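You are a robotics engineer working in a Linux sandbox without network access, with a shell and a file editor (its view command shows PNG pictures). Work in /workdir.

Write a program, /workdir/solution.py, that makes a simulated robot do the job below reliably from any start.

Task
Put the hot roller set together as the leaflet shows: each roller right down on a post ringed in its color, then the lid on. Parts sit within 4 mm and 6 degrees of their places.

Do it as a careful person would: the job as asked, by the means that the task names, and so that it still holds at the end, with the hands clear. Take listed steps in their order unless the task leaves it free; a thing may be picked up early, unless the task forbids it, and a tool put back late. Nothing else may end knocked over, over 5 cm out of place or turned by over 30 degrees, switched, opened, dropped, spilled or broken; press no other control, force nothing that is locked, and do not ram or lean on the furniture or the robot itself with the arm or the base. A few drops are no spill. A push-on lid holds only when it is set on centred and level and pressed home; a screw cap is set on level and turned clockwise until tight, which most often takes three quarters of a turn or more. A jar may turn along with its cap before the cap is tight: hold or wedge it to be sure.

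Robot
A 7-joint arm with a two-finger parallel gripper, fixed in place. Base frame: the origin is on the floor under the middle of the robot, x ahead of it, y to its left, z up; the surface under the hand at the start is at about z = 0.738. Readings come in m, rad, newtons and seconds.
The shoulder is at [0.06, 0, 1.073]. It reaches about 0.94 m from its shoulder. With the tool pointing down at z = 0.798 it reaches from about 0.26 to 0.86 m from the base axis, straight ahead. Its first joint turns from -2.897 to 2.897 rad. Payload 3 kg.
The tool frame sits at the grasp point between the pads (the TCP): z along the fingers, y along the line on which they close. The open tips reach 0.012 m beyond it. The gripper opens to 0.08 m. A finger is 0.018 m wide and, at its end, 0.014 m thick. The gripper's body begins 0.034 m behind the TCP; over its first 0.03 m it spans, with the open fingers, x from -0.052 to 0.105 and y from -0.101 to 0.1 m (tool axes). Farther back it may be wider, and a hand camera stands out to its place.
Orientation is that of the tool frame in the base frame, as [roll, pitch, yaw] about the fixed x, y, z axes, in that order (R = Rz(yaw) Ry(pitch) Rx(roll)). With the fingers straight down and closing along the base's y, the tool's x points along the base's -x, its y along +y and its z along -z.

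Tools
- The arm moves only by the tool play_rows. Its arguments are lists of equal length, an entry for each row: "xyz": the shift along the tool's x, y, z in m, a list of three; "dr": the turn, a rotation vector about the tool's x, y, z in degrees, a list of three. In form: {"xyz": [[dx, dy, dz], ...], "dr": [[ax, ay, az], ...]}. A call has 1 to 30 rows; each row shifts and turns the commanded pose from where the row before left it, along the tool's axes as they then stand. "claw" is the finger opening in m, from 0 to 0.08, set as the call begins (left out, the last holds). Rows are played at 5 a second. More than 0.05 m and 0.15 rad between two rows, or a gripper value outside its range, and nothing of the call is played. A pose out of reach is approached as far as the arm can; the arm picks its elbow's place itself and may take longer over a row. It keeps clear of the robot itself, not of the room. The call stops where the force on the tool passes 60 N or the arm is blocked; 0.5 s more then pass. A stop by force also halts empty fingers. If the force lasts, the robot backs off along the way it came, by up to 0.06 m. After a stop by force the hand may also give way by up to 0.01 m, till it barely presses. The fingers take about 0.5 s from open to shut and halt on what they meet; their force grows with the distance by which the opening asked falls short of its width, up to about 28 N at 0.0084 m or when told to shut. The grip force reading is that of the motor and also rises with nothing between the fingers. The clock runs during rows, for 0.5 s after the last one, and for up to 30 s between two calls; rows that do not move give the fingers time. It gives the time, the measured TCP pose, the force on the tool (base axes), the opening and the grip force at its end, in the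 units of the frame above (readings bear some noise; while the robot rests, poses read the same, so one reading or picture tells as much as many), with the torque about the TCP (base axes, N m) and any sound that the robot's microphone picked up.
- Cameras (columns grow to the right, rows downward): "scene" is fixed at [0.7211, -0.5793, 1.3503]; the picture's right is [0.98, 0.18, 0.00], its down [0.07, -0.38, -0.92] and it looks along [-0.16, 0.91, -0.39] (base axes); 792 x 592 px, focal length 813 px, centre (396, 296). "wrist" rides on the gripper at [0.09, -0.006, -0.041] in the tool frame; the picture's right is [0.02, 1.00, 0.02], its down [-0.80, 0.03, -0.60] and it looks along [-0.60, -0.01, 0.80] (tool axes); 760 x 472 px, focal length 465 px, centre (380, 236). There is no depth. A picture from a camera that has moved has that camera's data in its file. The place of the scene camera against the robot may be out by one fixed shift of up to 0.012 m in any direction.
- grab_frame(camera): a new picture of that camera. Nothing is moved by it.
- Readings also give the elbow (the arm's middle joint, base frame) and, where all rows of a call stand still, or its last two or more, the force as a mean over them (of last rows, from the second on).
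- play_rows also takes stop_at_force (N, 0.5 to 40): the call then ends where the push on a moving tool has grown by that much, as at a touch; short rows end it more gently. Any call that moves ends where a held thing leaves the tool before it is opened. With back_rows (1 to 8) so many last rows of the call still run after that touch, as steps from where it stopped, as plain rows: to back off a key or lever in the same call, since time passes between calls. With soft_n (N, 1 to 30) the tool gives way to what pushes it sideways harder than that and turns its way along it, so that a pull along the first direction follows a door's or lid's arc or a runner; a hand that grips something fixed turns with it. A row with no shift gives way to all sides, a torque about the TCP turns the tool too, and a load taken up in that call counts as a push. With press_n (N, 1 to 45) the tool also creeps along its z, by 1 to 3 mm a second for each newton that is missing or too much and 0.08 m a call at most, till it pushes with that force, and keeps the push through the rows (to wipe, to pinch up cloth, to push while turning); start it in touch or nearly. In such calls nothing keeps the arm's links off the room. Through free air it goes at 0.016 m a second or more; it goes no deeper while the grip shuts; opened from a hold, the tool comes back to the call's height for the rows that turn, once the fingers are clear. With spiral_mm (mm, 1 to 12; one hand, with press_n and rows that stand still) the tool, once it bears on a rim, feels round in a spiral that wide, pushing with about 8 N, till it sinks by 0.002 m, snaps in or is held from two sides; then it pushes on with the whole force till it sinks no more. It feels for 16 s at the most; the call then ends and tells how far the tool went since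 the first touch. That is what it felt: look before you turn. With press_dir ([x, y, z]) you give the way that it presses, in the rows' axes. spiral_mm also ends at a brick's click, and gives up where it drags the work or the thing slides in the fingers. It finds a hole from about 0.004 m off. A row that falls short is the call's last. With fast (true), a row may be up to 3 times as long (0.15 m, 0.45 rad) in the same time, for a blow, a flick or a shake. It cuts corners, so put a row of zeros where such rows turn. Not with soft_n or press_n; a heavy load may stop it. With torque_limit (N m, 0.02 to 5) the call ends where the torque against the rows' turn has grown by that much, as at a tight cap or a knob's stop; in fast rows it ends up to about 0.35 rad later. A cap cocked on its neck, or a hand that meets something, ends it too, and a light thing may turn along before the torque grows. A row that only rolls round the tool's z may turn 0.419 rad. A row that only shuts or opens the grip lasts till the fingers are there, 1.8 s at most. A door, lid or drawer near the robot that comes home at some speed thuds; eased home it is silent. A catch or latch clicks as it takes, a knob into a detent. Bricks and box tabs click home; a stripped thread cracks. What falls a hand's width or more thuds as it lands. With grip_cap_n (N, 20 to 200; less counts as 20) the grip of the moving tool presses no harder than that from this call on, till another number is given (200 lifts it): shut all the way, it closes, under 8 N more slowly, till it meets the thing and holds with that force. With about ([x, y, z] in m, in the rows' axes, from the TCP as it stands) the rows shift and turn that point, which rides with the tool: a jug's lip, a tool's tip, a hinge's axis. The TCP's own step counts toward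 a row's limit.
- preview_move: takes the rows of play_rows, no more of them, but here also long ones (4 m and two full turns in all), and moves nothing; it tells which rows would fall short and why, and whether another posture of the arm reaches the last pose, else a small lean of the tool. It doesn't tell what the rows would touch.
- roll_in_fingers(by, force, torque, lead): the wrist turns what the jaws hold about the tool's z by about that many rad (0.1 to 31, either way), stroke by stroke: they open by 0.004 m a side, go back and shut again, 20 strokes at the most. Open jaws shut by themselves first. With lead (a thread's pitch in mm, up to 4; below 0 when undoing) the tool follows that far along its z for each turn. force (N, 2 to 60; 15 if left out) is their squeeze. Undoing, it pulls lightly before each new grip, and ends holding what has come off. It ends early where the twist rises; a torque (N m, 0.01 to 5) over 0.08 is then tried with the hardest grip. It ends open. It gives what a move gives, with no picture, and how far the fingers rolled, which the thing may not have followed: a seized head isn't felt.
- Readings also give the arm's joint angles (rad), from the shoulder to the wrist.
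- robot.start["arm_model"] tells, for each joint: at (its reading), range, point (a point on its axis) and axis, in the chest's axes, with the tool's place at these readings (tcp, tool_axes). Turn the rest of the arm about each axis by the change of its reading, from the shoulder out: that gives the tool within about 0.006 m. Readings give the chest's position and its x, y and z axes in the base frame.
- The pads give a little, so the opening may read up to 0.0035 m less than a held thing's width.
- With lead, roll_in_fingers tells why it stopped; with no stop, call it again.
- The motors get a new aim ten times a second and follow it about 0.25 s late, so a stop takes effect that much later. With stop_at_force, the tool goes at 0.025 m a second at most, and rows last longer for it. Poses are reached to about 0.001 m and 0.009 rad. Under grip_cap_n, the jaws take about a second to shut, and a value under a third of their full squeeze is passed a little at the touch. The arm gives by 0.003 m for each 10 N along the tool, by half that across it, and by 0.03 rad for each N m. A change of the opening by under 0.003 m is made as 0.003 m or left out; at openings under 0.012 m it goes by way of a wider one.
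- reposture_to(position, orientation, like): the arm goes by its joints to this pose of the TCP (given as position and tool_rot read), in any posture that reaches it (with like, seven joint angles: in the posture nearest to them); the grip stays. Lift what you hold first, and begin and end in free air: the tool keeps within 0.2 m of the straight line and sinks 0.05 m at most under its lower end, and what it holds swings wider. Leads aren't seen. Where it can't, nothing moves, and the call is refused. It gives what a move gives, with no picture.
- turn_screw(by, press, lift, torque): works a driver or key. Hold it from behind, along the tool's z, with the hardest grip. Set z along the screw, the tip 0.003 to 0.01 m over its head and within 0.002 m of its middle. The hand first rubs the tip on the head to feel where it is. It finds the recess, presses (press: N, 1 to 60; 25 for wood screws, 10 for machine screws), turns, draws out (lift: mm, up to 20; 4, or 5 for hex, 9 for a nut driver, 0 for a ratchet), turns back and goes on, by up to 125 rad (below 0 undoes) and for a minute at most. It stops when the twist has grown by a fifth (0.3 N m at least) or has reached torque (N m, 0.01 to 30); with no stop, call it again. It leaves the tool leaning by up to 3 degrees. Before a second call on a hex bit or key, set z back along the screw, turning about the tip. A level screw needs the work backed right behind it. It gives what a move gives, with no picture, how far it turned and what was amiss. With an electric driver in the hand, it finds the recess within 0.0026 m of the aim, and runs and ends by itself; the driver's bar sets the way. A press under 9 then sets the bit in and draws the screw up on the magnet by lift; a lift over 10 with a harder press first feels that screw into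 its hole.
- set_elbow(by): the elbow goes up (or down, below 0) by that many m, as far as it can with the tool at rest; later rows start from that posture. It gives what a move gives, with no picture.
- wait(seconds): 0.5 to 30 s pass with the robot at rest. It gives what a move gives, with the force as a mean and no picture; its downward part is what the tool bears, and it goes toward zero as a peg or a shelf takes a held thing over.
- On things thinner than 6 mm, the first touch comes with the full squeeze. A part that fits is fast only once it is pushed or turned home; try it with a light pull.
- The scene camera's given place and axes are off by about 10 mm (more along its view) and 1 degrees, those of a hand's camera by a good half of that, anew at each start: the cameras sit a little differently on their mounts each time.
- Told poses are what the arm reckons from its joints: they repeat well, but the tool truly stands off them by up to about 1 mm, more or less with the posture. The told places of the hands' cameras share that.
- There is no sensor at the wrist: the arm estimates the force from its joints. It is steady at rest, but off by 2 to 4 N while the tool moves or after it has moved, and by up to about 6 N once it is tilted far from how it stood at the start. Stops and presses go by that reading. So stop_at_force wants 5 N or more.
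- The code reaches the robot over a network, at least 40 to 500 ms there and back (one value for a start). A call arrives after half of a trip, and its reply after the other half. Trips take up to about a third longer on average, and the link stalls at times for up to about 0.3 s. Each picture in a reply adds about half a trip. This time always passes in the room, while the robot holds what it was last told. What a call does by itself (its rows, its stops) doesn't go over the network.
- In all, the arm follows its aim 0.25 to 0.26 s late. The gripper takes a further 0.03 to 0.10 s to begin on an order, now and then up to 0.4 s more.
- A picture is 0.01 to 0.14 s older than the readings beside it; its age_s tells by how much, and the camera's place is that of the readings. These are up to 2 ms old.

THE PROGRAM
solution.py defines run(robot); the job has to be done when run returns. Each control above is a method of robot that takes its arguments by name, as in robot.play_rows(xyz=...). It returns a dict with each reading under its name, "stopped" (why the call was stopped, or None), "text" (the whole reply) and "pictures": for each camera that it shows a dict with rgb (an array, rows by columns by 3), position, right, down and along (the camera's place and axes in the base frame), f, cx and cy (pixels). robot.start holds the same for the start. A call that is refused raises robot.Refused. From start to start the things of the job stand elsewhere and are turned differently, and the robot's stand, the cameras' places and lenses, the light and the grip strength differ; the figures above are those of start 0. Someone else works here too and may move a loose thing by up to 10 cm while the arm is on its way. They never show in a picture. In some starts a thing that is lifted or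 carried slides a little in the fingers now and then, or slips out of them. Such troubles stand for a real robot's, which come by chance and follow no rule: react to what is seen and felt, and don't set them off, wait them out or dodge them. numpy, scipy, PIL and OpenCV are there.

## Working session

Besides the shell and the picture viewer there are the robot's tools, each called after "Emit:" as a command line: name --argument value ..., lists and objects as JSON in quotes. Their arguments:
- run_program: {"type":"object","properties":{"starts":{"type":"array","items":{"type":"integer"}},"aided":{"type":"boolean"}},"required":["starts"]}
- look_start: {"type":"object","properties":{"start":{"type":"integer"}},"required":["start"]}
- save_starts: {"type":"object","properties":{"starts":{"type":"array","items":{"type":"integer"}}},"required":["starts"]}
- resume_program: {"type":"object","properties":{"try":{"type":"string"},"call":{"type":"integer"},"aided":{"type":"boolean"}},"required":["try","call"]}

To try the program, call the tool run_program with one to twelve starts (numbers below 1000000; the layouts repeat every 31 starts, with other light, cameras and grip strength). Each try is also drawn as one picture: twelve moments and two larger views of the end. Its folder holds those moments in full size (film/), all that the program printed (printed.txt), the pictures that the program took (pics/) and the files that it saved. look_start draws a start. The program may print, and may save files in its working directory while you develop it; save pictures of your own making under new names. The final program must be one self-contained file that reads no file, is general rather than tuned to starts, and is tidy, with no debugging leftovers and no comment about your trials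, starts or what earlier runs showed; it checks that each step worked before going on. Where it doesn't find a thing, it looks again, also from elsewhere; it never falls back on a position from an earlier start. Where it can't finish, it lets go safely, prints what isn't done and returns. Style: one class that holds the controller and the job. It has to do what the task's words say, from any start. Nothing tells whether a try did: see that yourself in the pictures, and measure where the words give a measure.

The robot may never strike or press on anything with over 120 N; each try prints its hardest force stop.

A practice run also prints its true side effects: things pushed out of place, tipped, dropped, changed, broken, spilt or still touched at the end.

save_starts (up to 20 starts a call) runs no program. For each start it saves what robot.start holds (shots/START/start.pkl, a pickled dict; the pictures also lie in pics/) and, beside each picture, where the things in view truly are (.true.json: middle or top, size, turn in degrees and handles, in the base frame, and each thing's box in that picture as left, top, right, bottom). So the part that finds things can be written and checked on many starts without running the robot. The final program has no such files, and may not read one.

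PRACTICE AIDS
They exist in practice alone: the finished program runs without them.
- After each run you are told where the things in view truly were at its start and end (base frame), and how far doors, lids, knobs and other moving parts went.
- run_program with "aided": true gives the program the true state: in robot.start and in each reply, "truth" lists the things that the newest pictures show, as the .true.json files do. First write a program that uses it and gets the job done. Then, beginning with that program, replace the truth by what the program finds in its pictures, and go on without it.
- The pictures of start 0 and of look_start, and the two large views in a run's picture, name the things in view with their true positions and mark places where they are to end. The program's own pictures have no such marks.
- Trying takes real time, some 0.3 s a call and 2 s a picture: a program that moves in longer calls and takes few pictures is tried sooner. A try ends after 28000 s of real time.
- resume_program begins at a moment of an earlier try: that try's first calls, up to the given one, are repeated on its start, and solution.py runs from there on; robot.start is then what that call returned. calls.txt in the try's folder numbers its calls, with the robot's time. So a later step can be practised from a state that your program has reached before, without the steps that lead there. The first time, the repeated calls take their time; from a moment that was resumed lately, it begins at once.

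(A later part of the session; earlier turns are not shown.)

View /tmp/z.png

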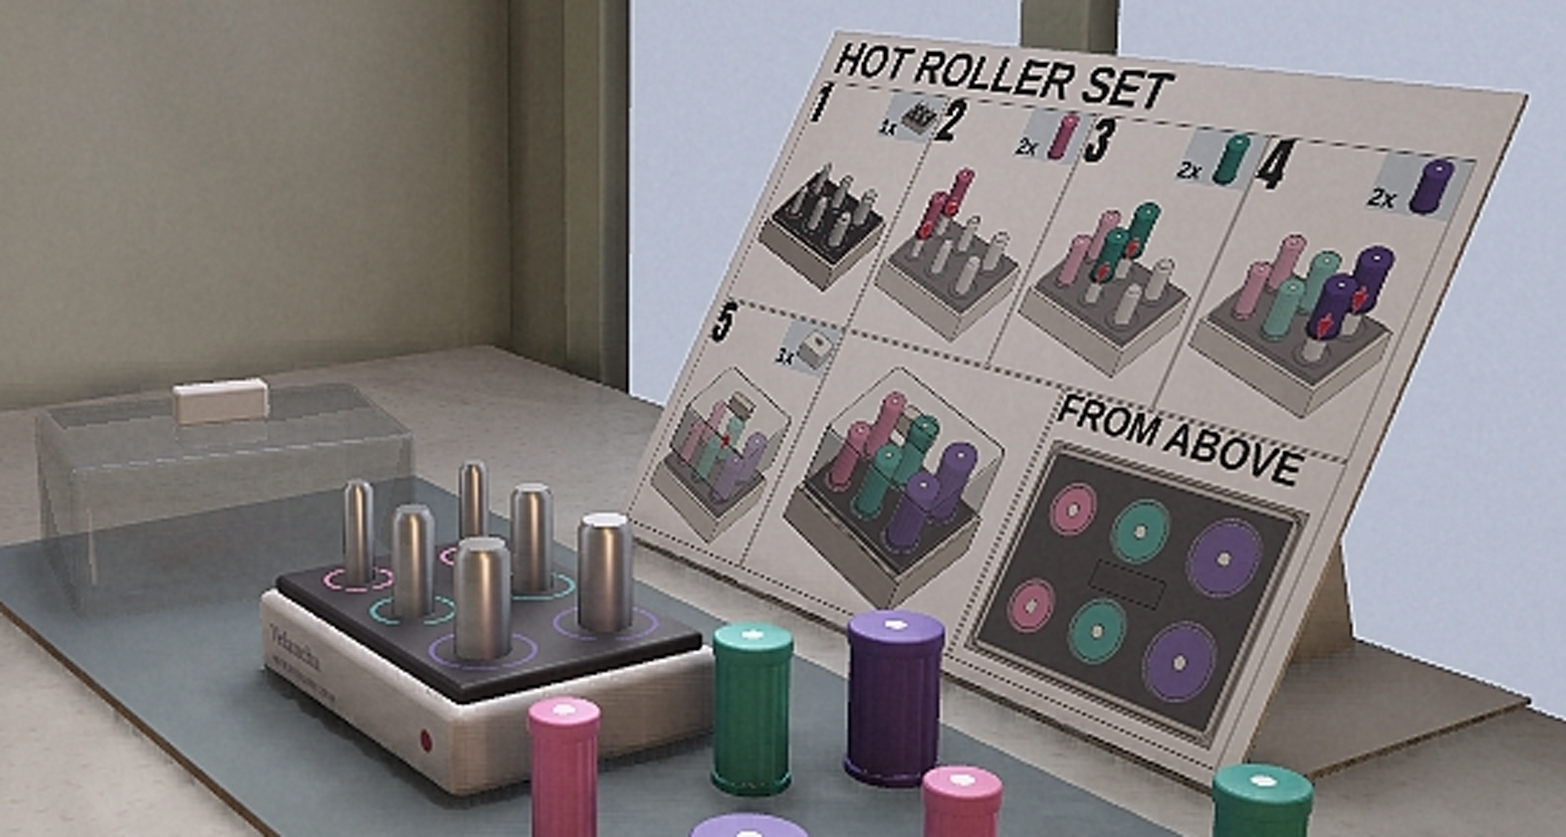

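Emit:
save_starts --starts '[16,17,18,19,20,21,22,23,24,25,26,27,28,29,30,31,32,33,34,35]'

```text
shots/16: start.pkl, pics/000_scene.true.json, pics/000_wrist.true.json
shots/17: start.pkl, pics/000_scene.true.json, pics/000_wrist.true.json
shots/18: start.pkl, pics/000_scene.true.json, pics/000_wrist.true.json
shots/19: start.pkl, pics/000_scene.true.json, pics/000_wrist.true.json
shots/20: start.pkl, pics/000_scene.true.json, pics/000_wrist.true.json
shots/21: start.pkl, pics/000_scene.true.json, pics/000_wrist.true.json
shots/22: start.pkl, pics/000_scene.true.json, pics/000_wrist.true.json
shots/23: start.pkl, pics/000_scene.true.json, pics/000_wrist.true.json
shots/24: start.pkl, pics/000_scene.true.json, pics/000_wrist.true.json
shots/25: start.pkl, pics/000_scene.true.json, pics/000_wrist.true.json
shots/26: start.pkl, pics/000_scene.true.json, pics/000_wrist.true.json
shots/27: start.pkl, pics/000_scene.true.json, pics/000_wrist.true.json
shots/28: start.pkl, pics/000_scene.true.json, pics/000_wrist.true.json
shots/29: start.pkl, pics/000_scene.true.json, pics/000_wrist.true.json
shots/30: start.pkl, pics/000_scene.true.json, pics/000_wrist.true.json
shots/31: start.pkl, pics/000_scene.true.json, pics/000_wrist.true.json
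shots/32: start.pkl, pics/000_scene.true.json, pics/000_wrist.true.json
shots/33: start.pkl, pics/000_scene.true.json, pics/000_wrist.true.json
shots/34: start.pkl, pics/000_scene.true.json, pics/000_wrist.true.json
shots/35: start.pkl, pics/000_scene.true.json, pics/000_wrist.true.json
```

```bash
cd /workdir; cat > /tmp/a.py <<'E'
import pickle,cv2,json,numpy as np
from scipy.spatial.transform import Rotation as R
np.set_printoptions(precision=3,suppress=True,linewidth=200)
for s in range(36):
    d=pickle.load(open(f'shots/{s}/start.pkl','rb'))
    Rt=R.from_euler('xyz',d['tool_rot']).as_matrix(); w=d['pictures']['wrist']
    th=json.load(open(f'shots/{s}/pics/000_scene.true.json'))['things']
    th2=json.load(open(f'shots/{s}/pics/000_wrist.true.json'))['things']
    rs=[t for t in th if t['name'].endswith('roller')]
    P=np.array([t['centre'][:2] for t in rs]); D=np.linalg.norm(P[:,None]-P,axis=2)+np.eye(len(P))
    lid=[t for t in th if t['name']=='heater lid']
    h=[t for t in th+th2 if t['name']=='roller heater']
    print(s,Rt.T@(w['position']-d['position']),Rt.T@w['along'],w['f'],len(rs),'tilt',max(t['tilt'] for t in rs),'rmax %.3f dmin %.3f'%(np.hypot(P[:,0]-.06,P[:,1]).max(),D.min()),'lid %.3f'%np.hypot(lid[0]['centre'][0]-.06,lid[0]['centre'][1]),lid[0]['size'][0],lid[0]['foot_top_z'][0],(h[0]['centre'][:2],h[0]['yaw']) if h else '', {t['name'] for t in th+th2 if 'roller' not in t['name'] and 'lid' not in t['name']} or '')
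ims=[]
for s in range(16,36):
    d=pickle.load(open(f'shots/{s}/start.pkl','rb'))
    ims.append(cv2.resize(d['pictures']['scene']['rgb'],(396,296),interpolation=cv2.INTER_AREA))
cv2.imwrite(f'/tmp/sc.png',np.vstack([np.hstack(ims[i:i+4]) for i in range(0,20,4)])[:,:,::-1])
E
python /tmp/a.py
```

```text
0 [ 0.089 -0.006 -0.041] [-0.599 -0.007  0.801] 464.8 6 tilt 0 rmax 0.803 dmin 0.074 lid 0.798 0.173 0.744 ([0.513, 0.533], -48.0) 
1 [ 0.087  0.001 -0.043] [-0.489 -0.005  0.872] 458.6 6 tilt 0 rmax 0.807 dmin 0.057 lid 0.720 0.172 0.749 ([0.493, 0.509], -46.0) 
2 [ 0.084  0.006 -0.047] [-0.63   0.048  0.775] 459.0 6 tilt 0 rmax 0.852 dmin 0.090 lid 0.717 0.177 0.749  
3 [ 0.086 -0.005 -0.044] [-0.584 -0.023  0.811] 384.2 6 tilt 0 rmax 0.760 dmin 0.066 lid 0.779 0.176 0.737  
4 [ 0.084  0.008 -0.045] [-0.624  0.01   0.782] 455.7 6 tilt 0 rmax 0.720 dmin 0.054 lid 0.700 0.182 0.744 ([0.65, 0.182], -86.0) 
5 [ 0.086  0.005 -0.045] [-0.631 -0.02   0.776] 467.2 6 tilt 0 rmax 0.780 dmin 0.090 lid 0.759 0.177 0.755 ([0.485, 0.494], -52.0) 
6 [ 0.091  0.003 -0.046] [-0.575 -0.011  0.818] 454.5 6 tilt 0 rmax 0.753 dmin 0.081 lid 0.760 0.178 0.744  
7 [ 0.087 -0.003 -0.046] [-0.502  0.001  0.865] 455.2 6 tilt 0 rmax 0.789 dmin 0.064 lid 0.861 0.178 0.749  
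8 [ 0.09   0.004 -0.044] [-0.609  0.064  0.791] 443.1 6 tilt 0 rmax 0.746 dmin 0.049 lid 0.773 0.181 0.754 ([0.405, 0.582], -47.0) 
9 [ 0.093  0.006 -0.047] [-0.525 -0.061  0.849] 411.4 6 tilt 0 rmax 0.727 dmin 0.078 lid 0.624 0.173 0.747 ([0.646, -0.015], -92.0) 
10 [ 0.091 -0.004 -0.046] [-0.612  0.021  0.791] 480.6 6 tilt 0 rmax 0.711 dmin 0.093 lid 0.751 0.169 0.739  
11 [ 0.083 -0.002 -0.042] [-0.583  0.02   0.812] 443.8 6 tilt 0 rmax 0.779 dmin 0.047 lid 0.774 0.182 0.746 ([0.538, 0.455], -51.0) 
12 [ 0.085 -0.002 -0.047] [-0.584  0.022  0.812] 381.9 6 tilt 0 rmax 0.758 dmin 0.080 lid 0.689 0.176 0.753 ([0.679, 0.054], -88.0) 
13 [ 0.094 -0.001 -0.047] [-0.581 -0.019  0.814] 410.6 6 tilt 0 rmax 0.773 dmin 0.054 lid 0.609 0.173 0.743  {'coral towel'}
14 [ 0.093 -0.002 -0.047] [-0.616  0.067  0.785] 454.8 6 tilt 0 rmax 0.742 dmin 0.071 lid 0.629 0.173 0.748 ([0.672, 0.013], -91.0) 
15 [ 0.086  0.006 -0.043] [-0.526  0.     0.85 ] 451.7 6 tilt 0 rmax 0.730 dmin 0.071 lid 0.652 0.179 0.751 ([0.666, 0.034], -87.0) 
16 [ 0.088  0.005 -0.044] [-0.594  0.029  0.804] 465.3 6 tilt 0 rmax 0.763 dmin 0.059 lid 0.806 0.178 0.75  
17 [ 0.089  0.002 -0.044] [-0.594 -0.013  0.804] 457.8 6 tilt 0 rmax 0.685 dmin 0.071 lid 0.697 0.179 0.742 ([0.651, 0.131], -91.0) 
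18 [ 0.091  0.006 -0.046] [-0.493 -0.048  0.869] 429.6 6 tilt 0 rmax 0.764 dmin 0.068 lid 0.600 0.182 0.746 ([0.665, -0.046], -92.0) 
19 [ 0.084  0.003 -0.047] [-0.61   0.002  0.793] 442.9 6 tilt 0 rmax 0.804 dmin 0.071 lid 0.777 0.169 0.737  
20 [ 0.094 -0.    -0.047] [-0.583 -0.011  0.813] 476.1 6 tilt 0 rmax 0.712 dmin 0.061 lid 0.686 0.178 0.743  {'coral towel'}
21 [ 0.088  0.002 -0.046] [-0.513  0.01   0.858] 398.4 6 tilt 0 rmax 0.690 dmin 0.086 lid 0.753 0.172 0.739 ([0.634, 0.183], -83.0) 
22 [ 0.084 -0.005 -0.043] [-0.586  0.058  0.808] 472.2 6 tilt 0 rmax 0.710 dmin 0.057 lid 0.727 0.178 0.742  
23 [ 0.087 -0.003 -0.046] [-0.549  0.039  0.835] 458.2 6 tilt 0 rmax 0.710 dmin 0.065 lid 0.706 0.179 0.739 ([0.667, 0.199], -85.0) 
24 [ 0.092 -0.004 -0.047] [-0.566 -0.022  0.824] 461.0 6 tilt 0 rmax 0.815 dmin 0.083 lid 0.724 0.18 0.753  
25 [ 0.087 -0.003 -0.044] [-0.612 -0.023  0.79 ] 475.8 6 tilt 0 rmax 0.706 dmin 0.064 lid 0.629 0.176 0.751 ([0.658, 0.074], -92.0) 
26 [ 0.087  0.005 -0.045] [-0.576  0.005  0.818] 443.5 6 tilt 0 rmax 0.790 dmin 0.079 lid 0.757 0.179 0.752  
27 [ 0.09  -0.004 -0.044] [-0.567  0.043  0.823] 402.0 6 tilt 0 rmax 0.789 dmin 0.064 lid 0.770 0.179 0.739  
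28 [ 0.085  0.004 -0.042] [-0.518  0.033  0.855] 477.9 6 tilt 0 rmax 0.723 dmin 0.077 lid 0.712 0.174 0.738  {'coral towel'}
29 [ 0.083 -0.004 -0.044] [-0.624 -0.029  0.781] 476.3 6 tilt 0 rmax 0.790 dmin 0.093 lid 0.716 0.179 0.743 ([0.472, 0.511], -42.0) 
30 [ 0.091  0.002 -0.043] [-0.61  -0.024  0.792] 430.7 6 tilt 0 rmax 0.786 dmin 0.087 lid 0.806 0.17 0.742 ([0.39, 0.637], -45.0) 
31 [ 0.093  0.004 -0.048] [-0.601  0.032  0.799] 452.0 6 tilt 0 rmax 0.803 dmin 0.074 lid 0.798 0.173 0.744  
32 [ 0.085 -0.006 -0.047] [-0.545 -0.049  0.837] 459.1 6 tilt 0 rmax 0.807 dmin 0.057 lid 0.720 0.172 0.749 ([0.493, 0.509], -46.0) 
33 [ 0.085  0.005 -0.047] [-0.589  0.002  0.808] 415.8 6 tilt 0 rmax 0.852 dmin 0.090 lid 0.717 0.177 0.749 ([0.486, 0.555], -42.0) 
34 [ 0.083  0.005 -0.043] [-0.587  0.019  0.809] 393.8 6 tilt 0 rmax 0.760 dmin 0.066 lid 0.779 0.176 0.737  
35 [ 0.086  0.007 -0.046] [-0.53   0.069  0.845] 410.3 6 tilt 0 rmax 0.720 dmin 0.054 lid 0.700 0.182 0.744  
```

View /tmp/sc.png

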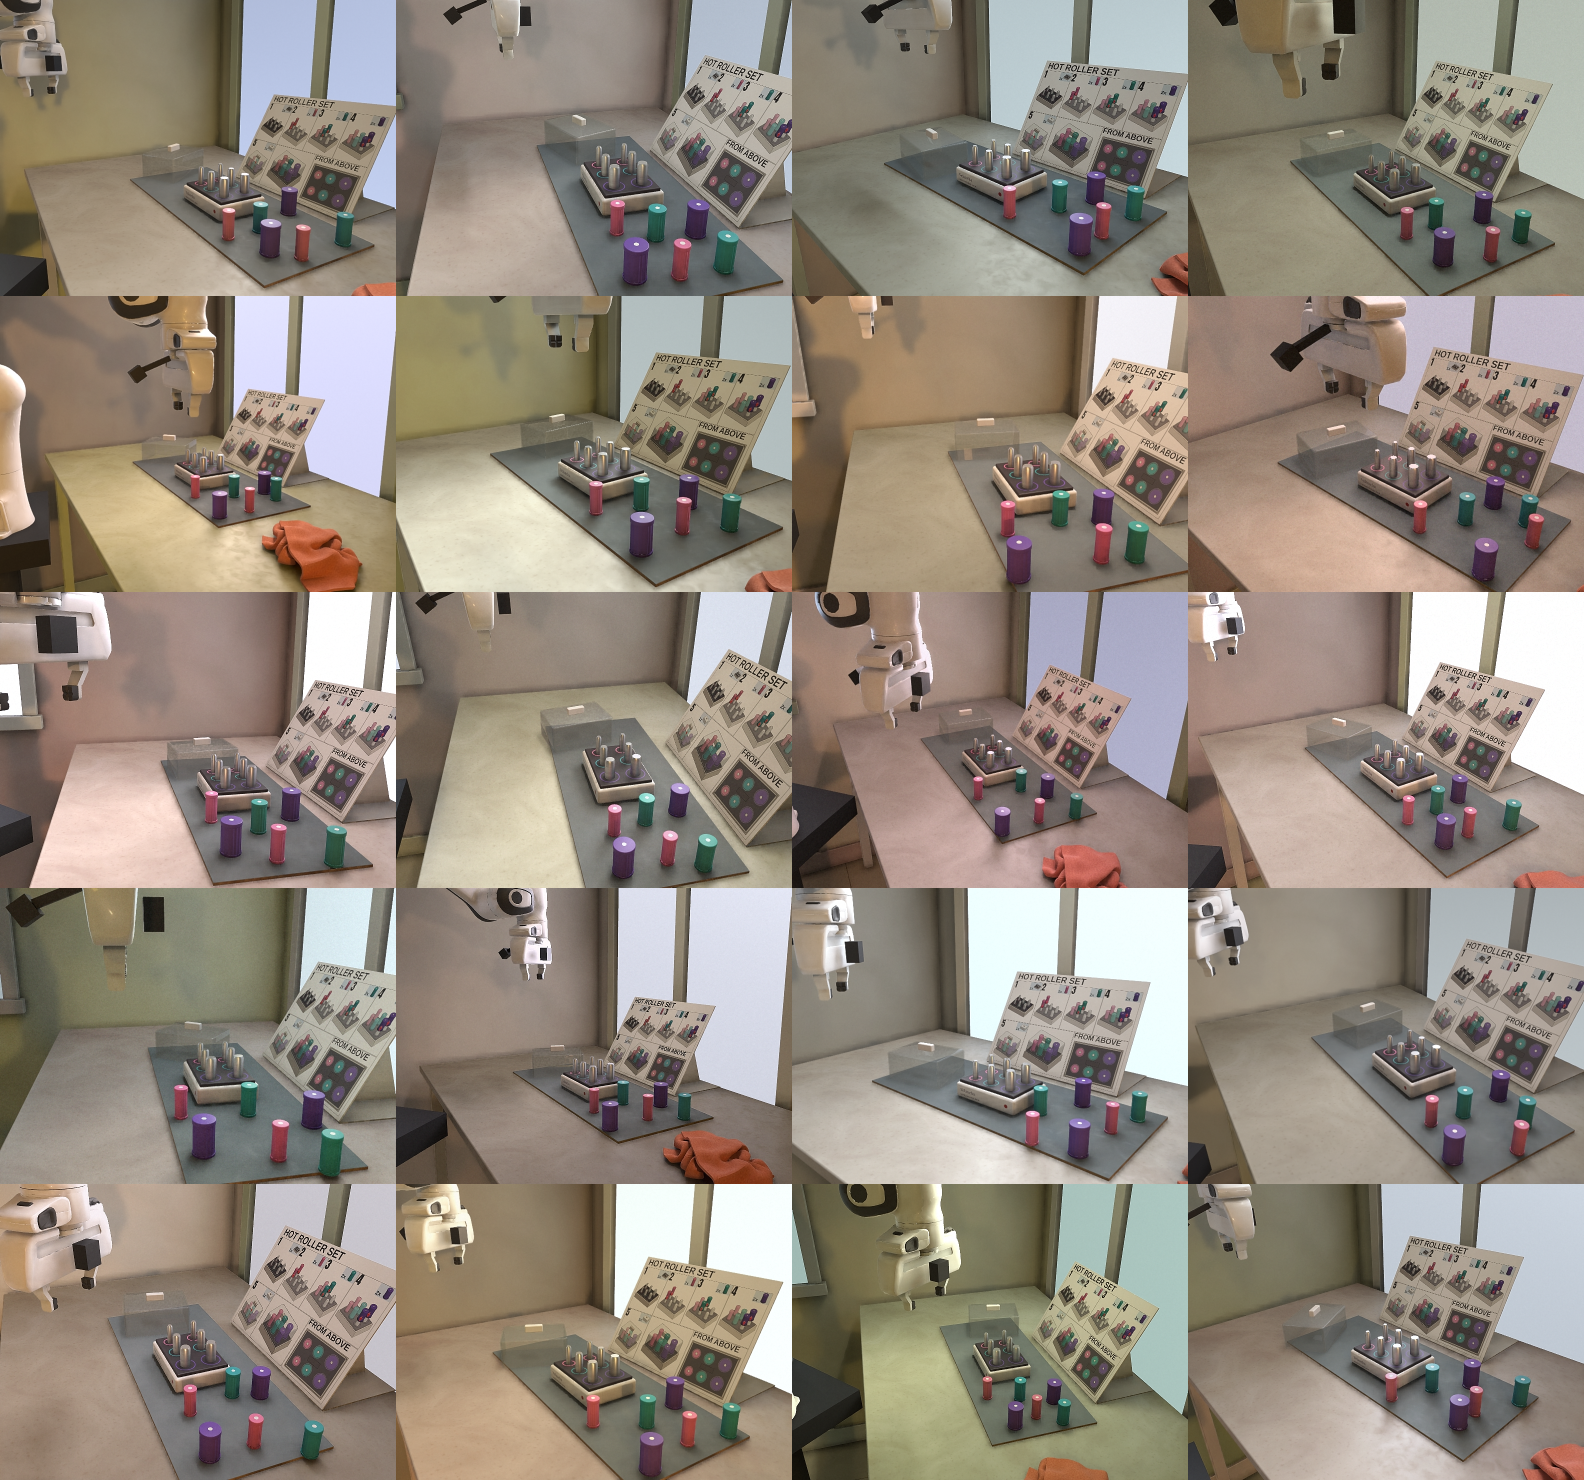

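```bash
cd /workdir; mkdir -p dev; cat > solution.py <<'E'
import numpy as np, pickle
from scipy.spatial.transform import Rotation as Rot
def down(yaw,tilt=0.0,roll=0.0):
    return Rot.from_euler('z',yaw).as_matrix()@Rot.from_euler('y',-tilt).as_matrix()@Rot.from_euler('x',roll).as_matrix()@np.diag([-1.,1,-1])
class J:
    def __init__(s,r): s.r=r; s.last=r.start; s.log=[]
    def pose(s): return np.array(s.last['position']),Rot.from_euler('xyz',s.last['tool_rot']).as_matrix()
    def go(s,p,R,step=0.04,**k):
        p0,R0=s.pose(); rv=Rot.from_matrix(R0.T@R).as_rotvec()
        n=int(max(1,np.ceil(np.linalg.norm(p-p0)/step),np.ceil(np.linalg.norm(rv)/0.14)))
        xyz=[];dr=[]
        for i in range(n):
            Ri=R0@Rot.from_rotvec(rv*i/n).as_matrix()
            xyz.append((Ri.T@(p-p0)/n).tolist()); dr.append(np.degrees(rv/n).tolist())
        s.last=s.r.play_rows(xyz=xyz,dr=dr,**k)
        p1,R1=s.pose()
        print('go',n,np.round((p1-p)*1000,1),np.round(Rot.from_matrix(R.T@R1).as_rotvec(),4),s.last['stopped'],s.last['time'],s.last['contact_force'],list(s.last.get('pictures',{})))
    def look(s,c='wrist'):
        r=s.r.grab_frame(camera=c); s.log.append((s.last,r)); 
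        if 'position' in r: print('  look',np.round((np.array(r['position'])-s.last['position'])*1000,1),r['time'])
        return r
def run(robot):
    j=J(robot)
    tr=robot.start['truth']
    if isinstance(tr,dict): tr=tr['things']
    rs=np.array([t['centre'] for t in tr if t['name'].endswith('roller')])
    h=[t for t in tr if t['name']=='roller heater'][0]; lid=[t for t in tr if t['name']=='heater lid'][0]
    c=rs.mean(0); a=np.arctan2(c[1],c[0]-.06)
    def view(c,yaw,tilt,dist,roll=0):
        R=down(yaw,tilt,roll); p=c-R@(np.array([.09,0,-.044])+dist*np.array([-.55,0,.835]))
        j.go(p,R); return j.look()
    c[2]+=.03
    r=view(c,a,0,.3); print(j.last['text']); print(r['text']); print(r.keys())
    view(c,a+1.2,0,.3); view(c,a-1.2,0,.3); view(c,a,-.4,.28); view(c,a,.3,.3)
    c=np.array(h['centre']); a=np.arctan2(c[1],c[0]-.06)
    view(c,a,0,.28); view(c,a,-.3,.22); view(c,a+1,0,.24); view(c,a,0,.18)
    j.look('scene')
    j.go(j.pose()[0]+[0,0,.08],j.pose()[1])
    c=np.array(lid['centre']); a=np.arctan2(c[1],c[0]-.06); c[2]+=.04
    view(c,a,0,.3); view(c,a+.6,.1,.26)
    print(robot.preview_move(xyz=[[-.2,0,0]],dr=[[0,0,0]]))
    print(robot.preview_move(xyz=[[.1,0,0]],dr=[[0,0,0]]))
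    print(robot.wait(seconds=.5)['text'])
    pickle.dump(j.log,open('log.pkl','wb'))
E
```

```text
(no output)
```

Emit:
run_program --starts '[0]' --aided true

```text
start 0: the program ran to its end; ended at 33 s after 27 calls; force stops 0; side effects: none; picture: runs/003_start0/film.png
truly, at the start (base frame, m): small pink roller middle [0.575, 0.35, 0.774], turned 100.0 degrees; small pink roller middle [0.734, 0.3, 0.774], turned 140.0 degrees; medium teal roller middle [0.755, 0.378, 0.774], turned -129.0 degrees; medium teal roller middle [0.637, 0.391, 0.774], turned 152.0 degrees; large purple roller middle [0.621, 0.26, 0.774], turned -164.0 degrees; large purple roller middle [0.712, 0.468, 0.774], turned -56.0 degrees; heater lid middle [0.352, 0.743, 0.791], turned -128.0 degrees; roller heater middle [0.513, 0.533, 0.789], turned -48.0 degrees; roller board middle [0.52, 0.539, 0.741], turned -48.0 degrees
truly, at the end (base frame, m): small pink roller middle [0.575, 0.35, 0.774], turned 100.0 degrees; small pink roller middle [0.734, 0.3, 0.774], turned 140.0 degrees; medium teal roller middle [0.755, 0.378, 0.774], turned -129.0 degrees; medium teal roller middle [0.637, 0.391, 0.774], turned 152.0 degrees; large purple roller middle [0.621, 0.26, 0.774], turned -164.0 degrees; large purple roller middle [0.712, 0.468, 0.774], turned -56.0 degrees; heater lid middle [0.352, 0.743, 0.791], turned -128.0 degrees; roller heater middle [0.513, 0.533, 0.789], turned -48.0 degrees; roller board middle [0.52, 0.539, 0.741], turned -48.0 degrees; roller leaflet middle [0.722, 0.723, 0.871], turned -48.0 degrees
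yaw': -128.0, 'tilt': 0, 'foot_top_z': [0.744, 0.839]}, {'name': 'roller heater', 'centre': [0.513, 0.533, 0.789], 'size': [0.177, 0.13, 0.09], 'yaw': -48.0, 'tilt': 0, 'foot_top_z': [0.744, 0.834]}, {'name': 'roller board', 'centre': [0.52, 0.539, 0.741], 'size': [0.679, 0.28, 0.006], 'yaw': -48.0, 'tilt': 0, 'foot_top_z': [0.738, 0.744]}, {'name': 'roller leaflet', 'centre': [0.722, 0.723, 0.871], 'size': [0.42, 0.193, 0.265], 'yaw': -48.0, 'tilt': 0, 'foot_top_z': [0.738, 1.003]}], 'pictures': {}}
{'stopped': None, 'text': 'every row is in reach', 'every row is in reach': '', 'truth': [{'name': 'small pink roller', 'centre': [0.575, 0.35, 0.774], 'size': [0.026, 0.026, 0.061], 'yaw': 100.0, 'tilt': 0, 'foot_top_z': [0.744, 0.805]}, {'name': 'small pink roller', 'centre': [0.734, 0.3, 0.774], 'size': [0.026, 0.026, 0.061], 'yaw': 140.0, 'tilt': 0, 'foot_top_z': [0.744, 0.805]}, {'name': 'medium teal roller', 'centre': [0.755, 0.378, 0.774], 'size': [0.031, 0.031, 0.061], 'yaw': -129.0, 'tilt': 0, 'foot_top_z': [0.744, 0.805]}, {'name': 'medium teal roller', 'centre': [0.637, 0.391, 0.774], 'size': [0.031, 0.031, 0.061], 'yaw': 152.0, 'tilt': 0, 'foot_top_z': [0.744, 0.805]}, {'name': 'large purple roller', 'centre': [0.621, 0.26, 0.774], 'size': [0.038, 0.038, 0.061], 'yaw': -164.0, 'tilt': 0, 'foot_top_z': [0.744, 0.805]}, {'name': 'large purple roller', 'centre': [0.712, 0.468, 0.774], 'size': [0.038, 0.038, 0.061], 'yaw': -56.0, 'tilt': 0, 'foot_top_z': [0.744, 0.805]}, {'name': 'heater lid', 'centre': [0.352, 0.743, 0.791], 'size': [0.173, 0.126, 0.095], 'yaw': -128.0, 'tilt': 0, 'foot_top_z': [0.744, 0.839]}, {'name': 'roller heater', 'centre': [0.513, 0.533, 0.789], 'size': [0.177, 0.13, 0.09], 'yaw': -48.0, 'tilt': 0, 'foot_top_z': [0.744, 0.834]}, {'name': 'roller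 board', 'centre': [0.52, 0.539, 0.741], 'size': [0.679, 0.28, 0.006], 'yaw': -48.0, 'tilt': 0, 'foot_top_z': [0.738, 0.744]}, {'name': 'roller leaflet', 'centre': [0.722, 0.723, 0.871], 'size': [0.42, 0.193, 0.265], 'yaw': -48.0, 'tilt': 0, 'foot_top_z': [0.738, 1.003]}], 'pictures': {}}
time: 32.5
position: [0.3679, 0.6749, 0.9982]
tool_rot: [3.134, 0.105, -1.348]
contact_force: [-1.4, 0.3, 0.5]
mean force: [-1.41, 0.16, 0.64]
ft_torque: [-0.06, -0.19, -0.12]
width: 0.0799
gripper_force: 0.0
joint angles: [0.93, 0.651, 0.271, 1.356, -0.108, 1.075, -0.607]
elbow: [0.195, 0.2171, 1.276]
chest position: [0.0001, -0.0, 1.073]
chest axes: [[1.0, 0.0, 0.0], [0.0, 1.0, 0.0], [0.0, 0.0, 1.0]]
```

```bash
cd /workdir/runs/003_start0; ls . pics; cut -c1-330 printed.txt | head -70; head -5 calls.txt | cut -c1-200
```

```text
.:
calls.txt
film
film.png
log.pkl
pics
printed.txt
solution.py

pics:
000_scene.json
000_scene.png
000_wrist.json
000_wrist.png
002_wrist.json
002_wrist.png
004_wrist.json
004_wrist.png
007_wrist.json
007_wrist.png
010_wrist.json
010_wrist.png
012_wrist.json
012_wrist.png
015_wrist.json
015_wrist.png
017_wrist.json
017_wrist.png
019_wrist.json
019_wrist.png
022_wrist.json
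022_wrist.png
023_scene.json
023_scene.png
026_wrist.json
026_wrist.png
029_wrist.json
029_wrist.png
go 7 [-0.1  0.1 -1.1] [ 0.0016  0.003  -0.0017] None 2.4 [-1.2, 0.6, -0.3] []
time: 2.4
position: [0.6075, 0.3201, 1.0094]
tool_rot: [-3.14, -0.003, -2.611]
contact_force: [-1.2, 0.6, -0.3]
ft_torque: [-0.1, -0.07, -0.12]
width: 0.0799
gripper_force: 0.0
joint angles: [0.665, 0.319, -0.15, 1.806, 0.054, 1.025, -0.035]
elbow: [0.2068, 0.099, 1.347]
joints allow a turn about the tool's z of: [2.618, -3.665]
chest position: [0.0002, 0.0001, 1.073]
chest axes: [[1.0, 0.0, -0.0001], [0.0, 1.0, 0.0], [0.0001, 0.0, 1.0]]
taken
dict_keys(['stopped', 'text', 'taken', 'truth', 'pictures'])
go 9 [-0.2  0.5  0.5] [-0.0056  0.     -0.0037] None 4.9 [-2.7, 1.1, -0.2] []
go 18 [-0.2 -0.3  0.4] [-0.0016 -0.002   0.0054] None 9.3 [-1.2, 0.0, -0.8] []
go 10 [-11.9   5.7   0.9] [-0.0372 -0.0602  0.1737] None 12.1 [-1.9, 1.1, -0.4] []
go 5 [ 0.3  0.4 -0.6] [-0.0015 -0.002   0.0002] None 15.2 [-1.2, -0.3, 0.0] []
go 6 [ 1.   0.3 -0.3] [0.0036 0.007  0.0008] None 17.2 [-0.4, -0.5, -0.2] []
go 3 [-1.1 -0.2  0.3] [-0.0038 -0.003   0.0007] None 19.4 [-1.7, 0.7, 0.4] []
go 8 [-0.   0.1  1. ] [ 0.0036 -0.     -0.0052] None 21.8 [-1.8, 0.3, -0.5] []
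go 8 [ 0.3  0.1 -0.6] [-0.0016  0.002   0.0058] None 24.3 [-1.9, 0.8, -1.1] []
go 2 [-0.6  0.  -0.7] [ 0.    -0.002 -0.   ] None 26.4 [-0.7, 1.1, -0.2] []
go 7 [-0.1 -0.7  0.3] [ 0.0056 -0.     -0.0033] None 29.2 [-1.0, 1.0, -0.6] []
go 5 [-0.1  0.3  0.6] [-0.0069 -0.005  -0.0033] None 31.0 [-1.3, 0.7, 0.5] []
{'stopped': None, 'text': 'would fall short: row 1 (row 1: the arm is stretched; short by 0.114 m and 0.0 rad; no clear posture reaches the last pose from here)', 'would fall short': 'row 1 (row 1: the arm is stretched; short by 0.114 m and 0.0 rad; no clear posture reaches the last pose from here)', 'truth': [{'name': 'small pi
{'stopped': None, 'text': 'every row is in reach', 'every row is in reach': '', 'truth': [{'name': 'small pink roller', 'centre': [0.575, 0.35, 0.774], 'size': [0.026, 0.026, 0.061], 'yaw': 100.0, 'tilt': 0, 'foot_top_z': [0.744, 0.805]}, {'name': 'small pink roller', 'centre': [0.734, 0.3, 0.774], 'size': [0.026, 0.026, 0.061],
time: 32.5
position: [0.3679, 0.6749, 0.9982]
tool_rot: [3.134, 0.105, -1.348]
contact_force: [-1.4, 0.3, 0.5]
mean force: [-1.41, 0.16, 0.64]
ft_torque: [-0.06, -0.19, -0.12]
width: 0.0799
gripper_force: 0.0
joint angles: [0.93, 0.651, 0.271, 1.356, -0.108, 1.075, -0.607]
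elbow: [0.195, 0.2171, 1.276]
chest position: [0.0001, -0.0, 1.073]
chest axes: [[1.0, 0.0, 0.0], [0.0, 1.0, 0.0], [0.0, 0.0, 1.0]]
1 2.4 s play_rows
2 2.5 s grab_frame
3 4.9 s play_rows
4 5.0 s grab_frame
5 9.3 s play_rows
```

```bash
cd /workdir; cat > dev/sheet.py <<'E'
import sys,cv2,numpy as np
def sheet(ims,cols,out,w=None):
    ims=[cv2.imread(i) if isinstance(i,str) else i for i in ims]
    w=w or ims[0].shape[1]; h=int(ims[0].shape[0]*w/ims[0].shape[1])
    ims=[cv2.resize(i,(w,h),interpolation=cv2.INTER_AREA if i.shape[1]>w else cv2.INTER_CUBIC) for i in ims]
    while len(ims)%cols: ims.append(np.zeros_like(ims[0]))
    cv2.imwrite(out,np.vstack([np.hstack(ims[i:i+cols]) for i in range(0,len(ims),cols)]))
if __name__=='__main__':
    sheet(sys.argv[3:],int(sys.argv[1]),'/tmp/s.png',int(sys.argv[2]))
E
cd runs/003_start0/pics; python /workdir/dev/sheet.py 2 760 002_wrist.png 004_wrist.png 015_wrist.png 017_wrist.png 022_wrist.png 029_wrist.png
```

```text
(no output)
```

View /tmp/s.png

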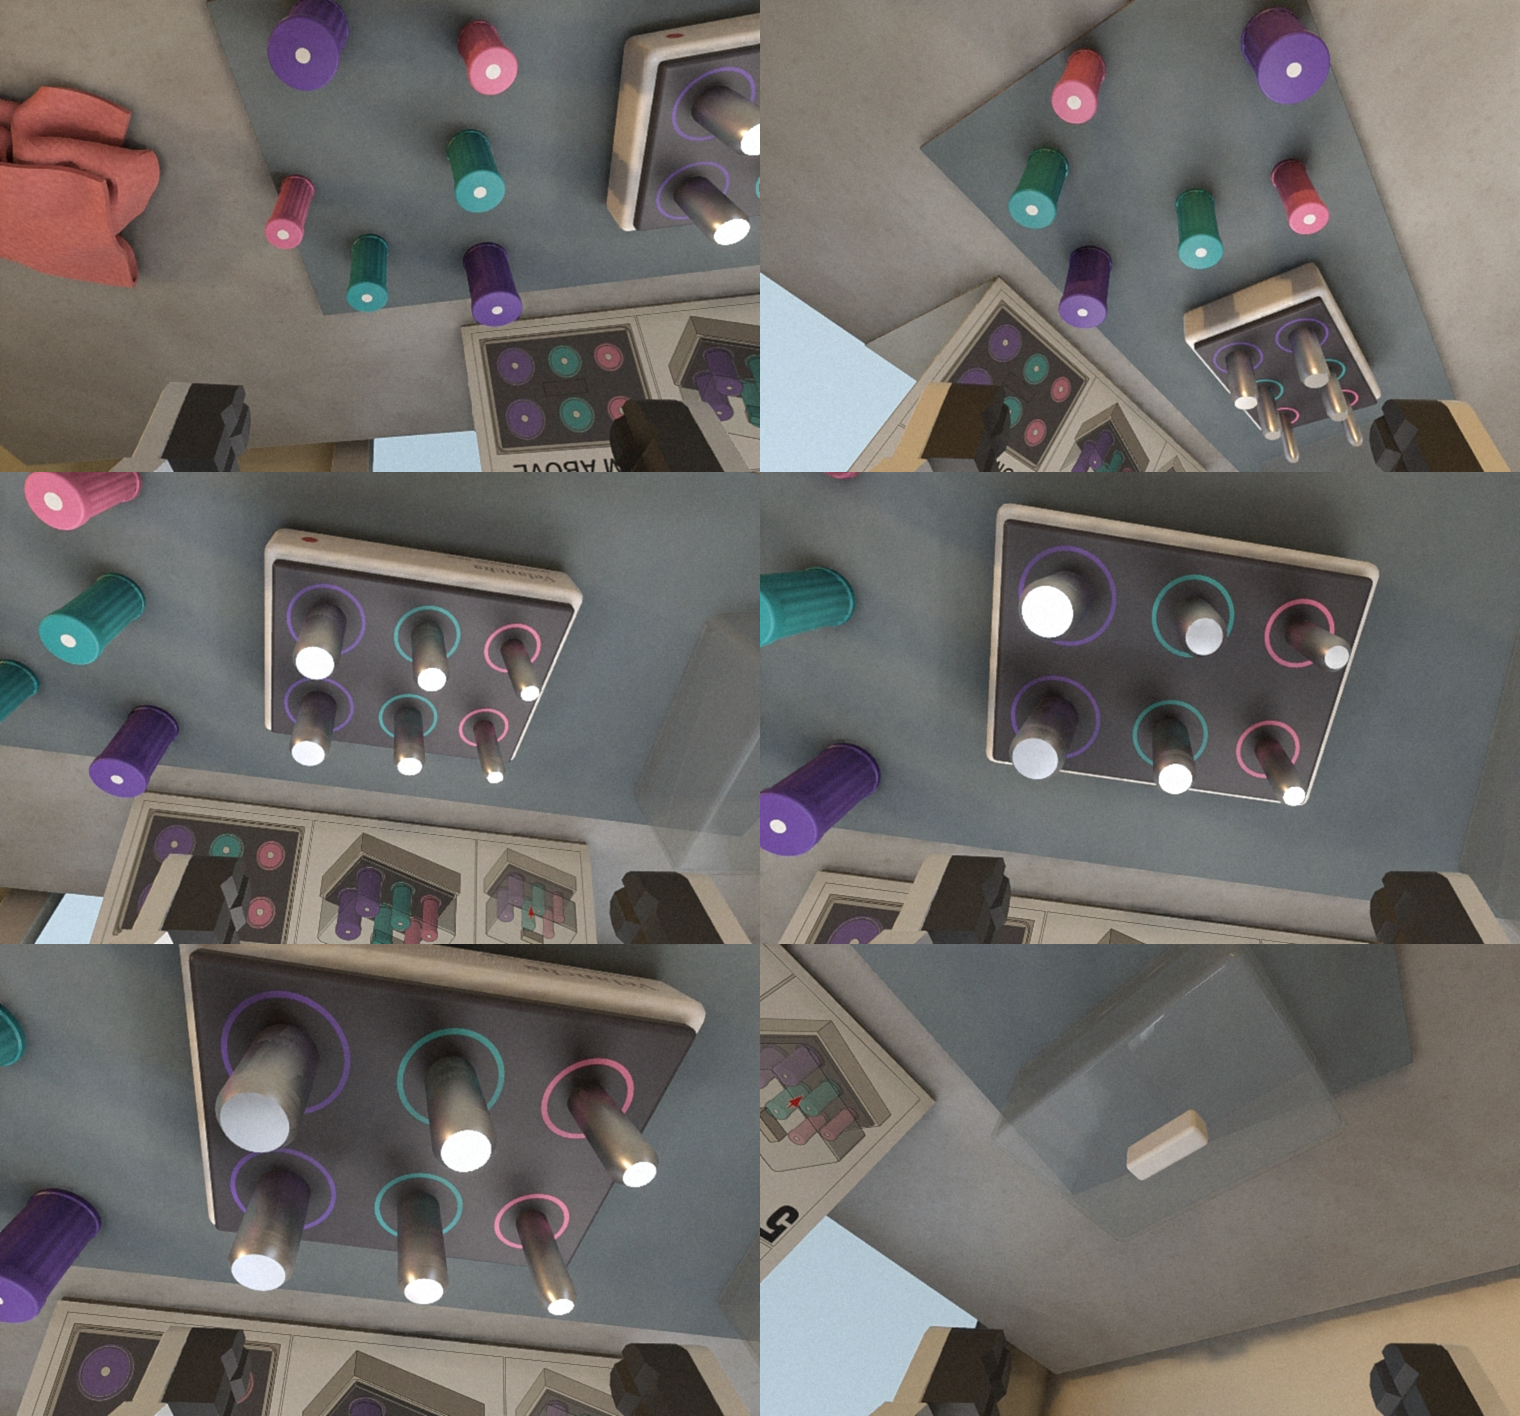

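```bash
cd /workdir; cat > dev/geo.py <<'E'
import pickle,cv2,numpy as np
from scipy.spatial.transform import Rotation as Rot
from scipy.optimize import least_squares
from scipy.ndimage import map_coordinates
np.set_printoptions(precision=4,suppress=True,linewidth=200)
log=pickle.load(open('runs/003_start0/log.pkl','rb'))
V=[]
for last,r in log:
    if 'wrist' not in r['pictures']: continue
    w=r['pictures']['wrist']; Rc=np.array([w['right'],w['down'],w['along']]).T
    Rt=Rot.from_euler('xyz',last['tool_rot']).as_matrix()
    print(Rt.T@(w['position']-last['position']),Rot.from_matrix(Rt.T@Rc).as_rotvec(),w['age_s'])
    V.append(dict(rgb=w['rgb'],c=np.array(w['position']),R=Rot.from_matrix(Rc).as_matrix(),f=w['f']))
def proj(v,P,cal=np.zeros(8)):
    R=v['R']@Rot.from_rotvec(cal[3:6]).as_matrix(); c=v['c']+v['R']@cal[:3]
    q=(P-c)@R; u=q[...,:2]/q[...,2:]; u=u*(1+cal[7]*(u**2).sum(-1,keepdims=True))
    return u*v['f']*(1+cal[6])+[379.5,235.5]
if __name__=='__main__':
    a=np.radians(-48); ex=np.array([np.cos(a),np.sin(a),0]); ey=np.array([-np.sin(a),np.cos(a),0])
    g=np.mgrid[-80:80:.25,-100:100:.25]*1e-3
    P=np.array([.513,.533,.784])+g[1][...,None]*ex+g[0][...,None]*ey
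    u=proj(V[6],P).astype(np.float32)
    cv2.imwrite('/tmp/s.png',cv2.remap(V[6]['rgb'],u[...,0],u[...,1],cv2.INTER_LINEAR)[...,::-1])
E
python dev/geo.py
```

```text
[ 0.0892 -0.0055 -0.0415] [-0.4876 -0.5136  1.4845] 0.026
[ 0.0892 -0.0051 -0.0411] [-0.4862 -0.5128  1.484 ] 0.024
[ 0.089  -0.005  -0.0411] [-0.4905 -0.5129  1.4833] 0.027
[ 0.0892 -0.0052 -0.0411] [-0.4879 -0.5154  1.4841] 0.044
[ 0.0889 -0.0054 -0.0415] [-0.4882 -0.513   1.4841] 0.037
[ 0.0891 -0.005  -0.041 ] [-0.4889 -0.5131  1.4827] 0.045
[ 0.0891 -0.0055 -0.0413] [-0.4877 -0.5138  1.4828] 0.02
[ 0.0896 -0.0055 -0.0412] [-0.4869 -0.512   1.4864] 0.025
[ 0.0889 -0.0055 -0.041 ] [-0.4879 -0.5152  1.483 ] 0.039
[ 0.0888 -0.0055 -0.0415] [-0.4867 -0.5134  1.4843] 0.018
[ 0.0894 -0.0053 -0.0413] [-0.486  -0.5125  1.4864] 0.037
```

View /tmp/s.png

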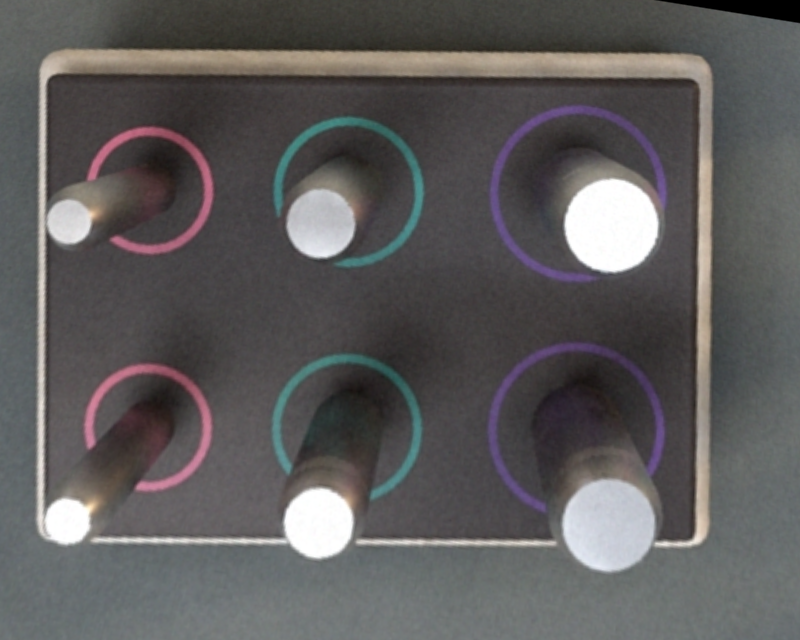

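```bash
cd /workdir; cat > dev/geo2.py <<'E'
import sys; sys.path.insert(0,'dev')
import io,contextlib
with contextlib.redirect_stdout(io.StringIO()):
    from geo import *
rol=np.array([[0.575, 0.35],[0.734, 0.3],[0.755, 0.378],[0.637, 0.391],[0.621, 0.26],[0.712, 0.468]]); rol=np.c_[rol,np.full(6,.805)]
obs=[]
for i,v in enumerate(V):
    m=v['rgb'].min(2).astype(np.float32)
    for k,P in enumerate(rol):
        u=proj(v,P)
        if not(25<u[0]<735 and 25<u[1]<375): continue
        x,y=int(u[0]),int(u[1]); w=m[y-22:y+23,x-22:x+23]
        b=cv2.GaussianBlur(w,(0,0),1); pk=np.unravel_index(b.argmax(),b.shape)
        n,l=cv2.connectedComponents((b>b.max()-45).astype(np.uint8)); ms=(l==l[pk]).astype(np.uint8)
        d1=cv2.dilate(ms,np.ones((5,5)));d2=cv2.dilate(ms,np.ones((9,9)))
        bg=np.median(w[(d2>0)&(d1==0)]); wt=np.clip((w-bg)/(b.max()-bg)*1.6-.3,0,1)*d1
        yy,xx=np.mgrid[:45,:45]; obs.append((i,k,np.array([(xx*wt).sum()/wt.sum()+x-22,(yy*wt).sum()/wt.sum()+y-22])))
print(len(obs))
for name,pri in [('6dof',[.005]*3+[.01]*3+[1e-6,1e-6]),('+k',[.005]*3+[.01]*3+[1e-6,.1]),('+f+k',[.005]*3+[.01]*3+[.02,.1])]:
  for skip in (None,3):
    def res(x):
        cal=x[:8];P=x[8:].reshape(-1,3)
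        return np.r_[np.concatenate([(proj(V[i],P[k],cal)-u)/.3 for i,k,u in obs if i!=skip]),cal/pri]
    s=least_squares(res,np.r_[np.zeros(8),rol.ravel()],x_scale=1e-3,loss='soft_l1')
    r=s.fun[:-8]*.3; print(name,skip,'rms',r.std(),np.median(abs(r)),s.x[:8]); print(((s.x[8:].reshape(-1,3)-rol)*1000).round(1).tolist())
    print('sd',np.sqrt(np.diag(np.linalg.inv(s.jac.T@s.jac)))[:8])
    ii=np.array([i for i,k,u in obs if i!=skip]); print([(i,r.reshape(-1,2)[ii==i].mean(0).round(2).tolist(),r.reshape(-1,2)[ii==i].std(0).round(2).tolist()) for i in set(ii.tolist())])
E
python dev/geo2.py
```

```text
33
6dof None rms 0.44657359648326367 0.142249103990423 [-0.0061  0.0009 -0.0021 -0.0064 -0.0057 -0.0025 -0.      0.    ]
[[0.6, -0.3, -0.6], [0.3, 0.5, 0.0], [-0.6, 0.1, 0.1], [0.5, -0.1, -0.7], [0.7, 0.5, -0.6], [-0.2, -0.8, -0.6]]
sd [0.0006 0.0007 0.0004 0.0023 0.0019 0.0009 0.     0.    ]
[(0, [0.05, -0.02], [0.07, 0.08]), (1, [0.11, 0.45], [0.26, 0.37]), (2, [0.1, -0.0], [0.11, 0.15]), (3, [0.0, -0.05], [0.21, 0.21]), (4, [-0.53, -0.16], [0.41, 0.15]), (5, [-0.53, -0.34], [1.25, 0.58])]
6dof 3 rms 0.4716748300649557 0.17091577119865065 [-0.0062  0.0011 -0.0023 -0.0066 -0.0056 -0.0022 -0.      0.    ]
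[[0.5, -0.4, -0.3], [0.3, 0.5, 0.3], [-0.6, 0.1, 0.4], [0.5, -0.0, -0.4], [0.8, 0.4, -0.4], [-0.2, -0.8, -0.1]]
sd [0.0007 0.0009 0.0005 0.0026 0.0024 0.0009 0.     0.    ]
[(0, [0.06, -0.06], [0.13, 0.08]), (1, [0.14, 0.39], [0.29, 0.46]), (2, [0.14, -0.02], [0.19, 0.17]), (4, [-0.54, -0.08], [0.39, 0.12]), (5, [-0.61, -0.25], [1.15, 0.44])]
+k None rms 0.41815291702614893 0.11605202050981234 [-0.0054  0.0014 -0.0038 -0.0046 -0.0082 -0.0011 -0.      0.0203]
[[0.3, 0.1, -0.8], [0.5, 0.1, -0.1], [-0.1, 0.1, -0.2], [0.3, 0.2, -0.8], [0.4, 0.3, -0.6], [0.1, -0.7, -0.7]]
sd [0.0006 0.0007 0.0007 0.0024 0.002  0.0008 0.     0.0077]
[(0, [0.04, -0.01], [0.05, 0.07]), (1, [0.1, 0.45], [0.23, 0.45]), (2, [0.16, -0.03], [0.22, 0.11]), (3, [-0.03, -0.02], [0.12, 0.17]), (4, [-0.56, -0.16], [0.44, 0.16]), (5, [-0.62, -0.12], [1.06, 0.21])]
+k 3 rms 0.44549071182782396 0.15047269009245667 [-0.0052  0.0016 -0.0038 -0.0047 -0.0087 -0.0012 -0.      0.0176]
[[0.3, 0.0, -0.4], [0.4, 0.1, 0.2], [-0.2, 0.0, 0.1], [0.4, 0.1, -0.5], [0.4, 0.3, -0.3], [0.2, -0.6, -0.4]]
sd [0.0008 0.0009 0.0008 0.0028 0.0025 0.0009 0.     0.0084]
[(0, [0.04, -0.06], [0.06, 0.06]), (1, [0.14, 0.4], [0.27, 0.47]), (2, [0.16, -0.04], [0.22, 0.11]), (4, [-0.58, -0.08], [0.39, 0.14]), (5, [-0.6, -0.12], [0.99, 0.22])]
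+f+k None rms 0.359782351366107 0.14332436622156308 [-0.0055  0.0014  0.0006 -0.0047 -0.0077 -0.0016 -0.0141  0.0081]
[[0.4, -0.0, -0.6], [0.4, 0.2, 0.0], [-0.1, 0.1, -0.1], [0.4, 0.0, -0.6], [0.5, 0.5, -0.4], [0.0, -0.6, -0.5]]
sd [0.0006 0.0007 0.0021 0.0025 0.0021 0.0009 0.0062 0.0094]
[(0, [0.05, -0.01], [0.09, 0.09]), (1, [0.07, 0.48], [0.25, 0.4]), (2, [0.2, 0.0], [0.31, 0.16]), (3, [0.01, -0.06], [0.14, 0.21]), (4, [-0.55, -0.15], [0.39, 0.12]), (5, [-0.24, -0.19], [0.53, 0.32])]
+f+k 3 rms 0.3725910246828772 0.15385493552090423 [-0.0058  0.0015  0.002  -0.0058 -0.007  -0.0017 -0.0183  0.0003]
[[0.5, -0.1, -0.0], [0.3, 0.2, 0.6], [-0.2, 0.1, 0.5], [0.4, -0.1, -0.1], [0.6, 0.5, 0.1], [0.0, -0.3, 0.1]]
sd [0.0008 0.0009 0.0022 0.0028 0.0027 0.0009 0.0061 0.0101]
[(0, [0.06, -0.08], [0.06, 0.08]), (1, [0.07, 0.42], [0.23, 0.43]), (2, [0.26, -0.05], [0.43, 0.17]), (4, [-0.54, -0.04], [0.35, 0.11]), (5, [-0.09, -0.16], [0.3, 0.28])]
```

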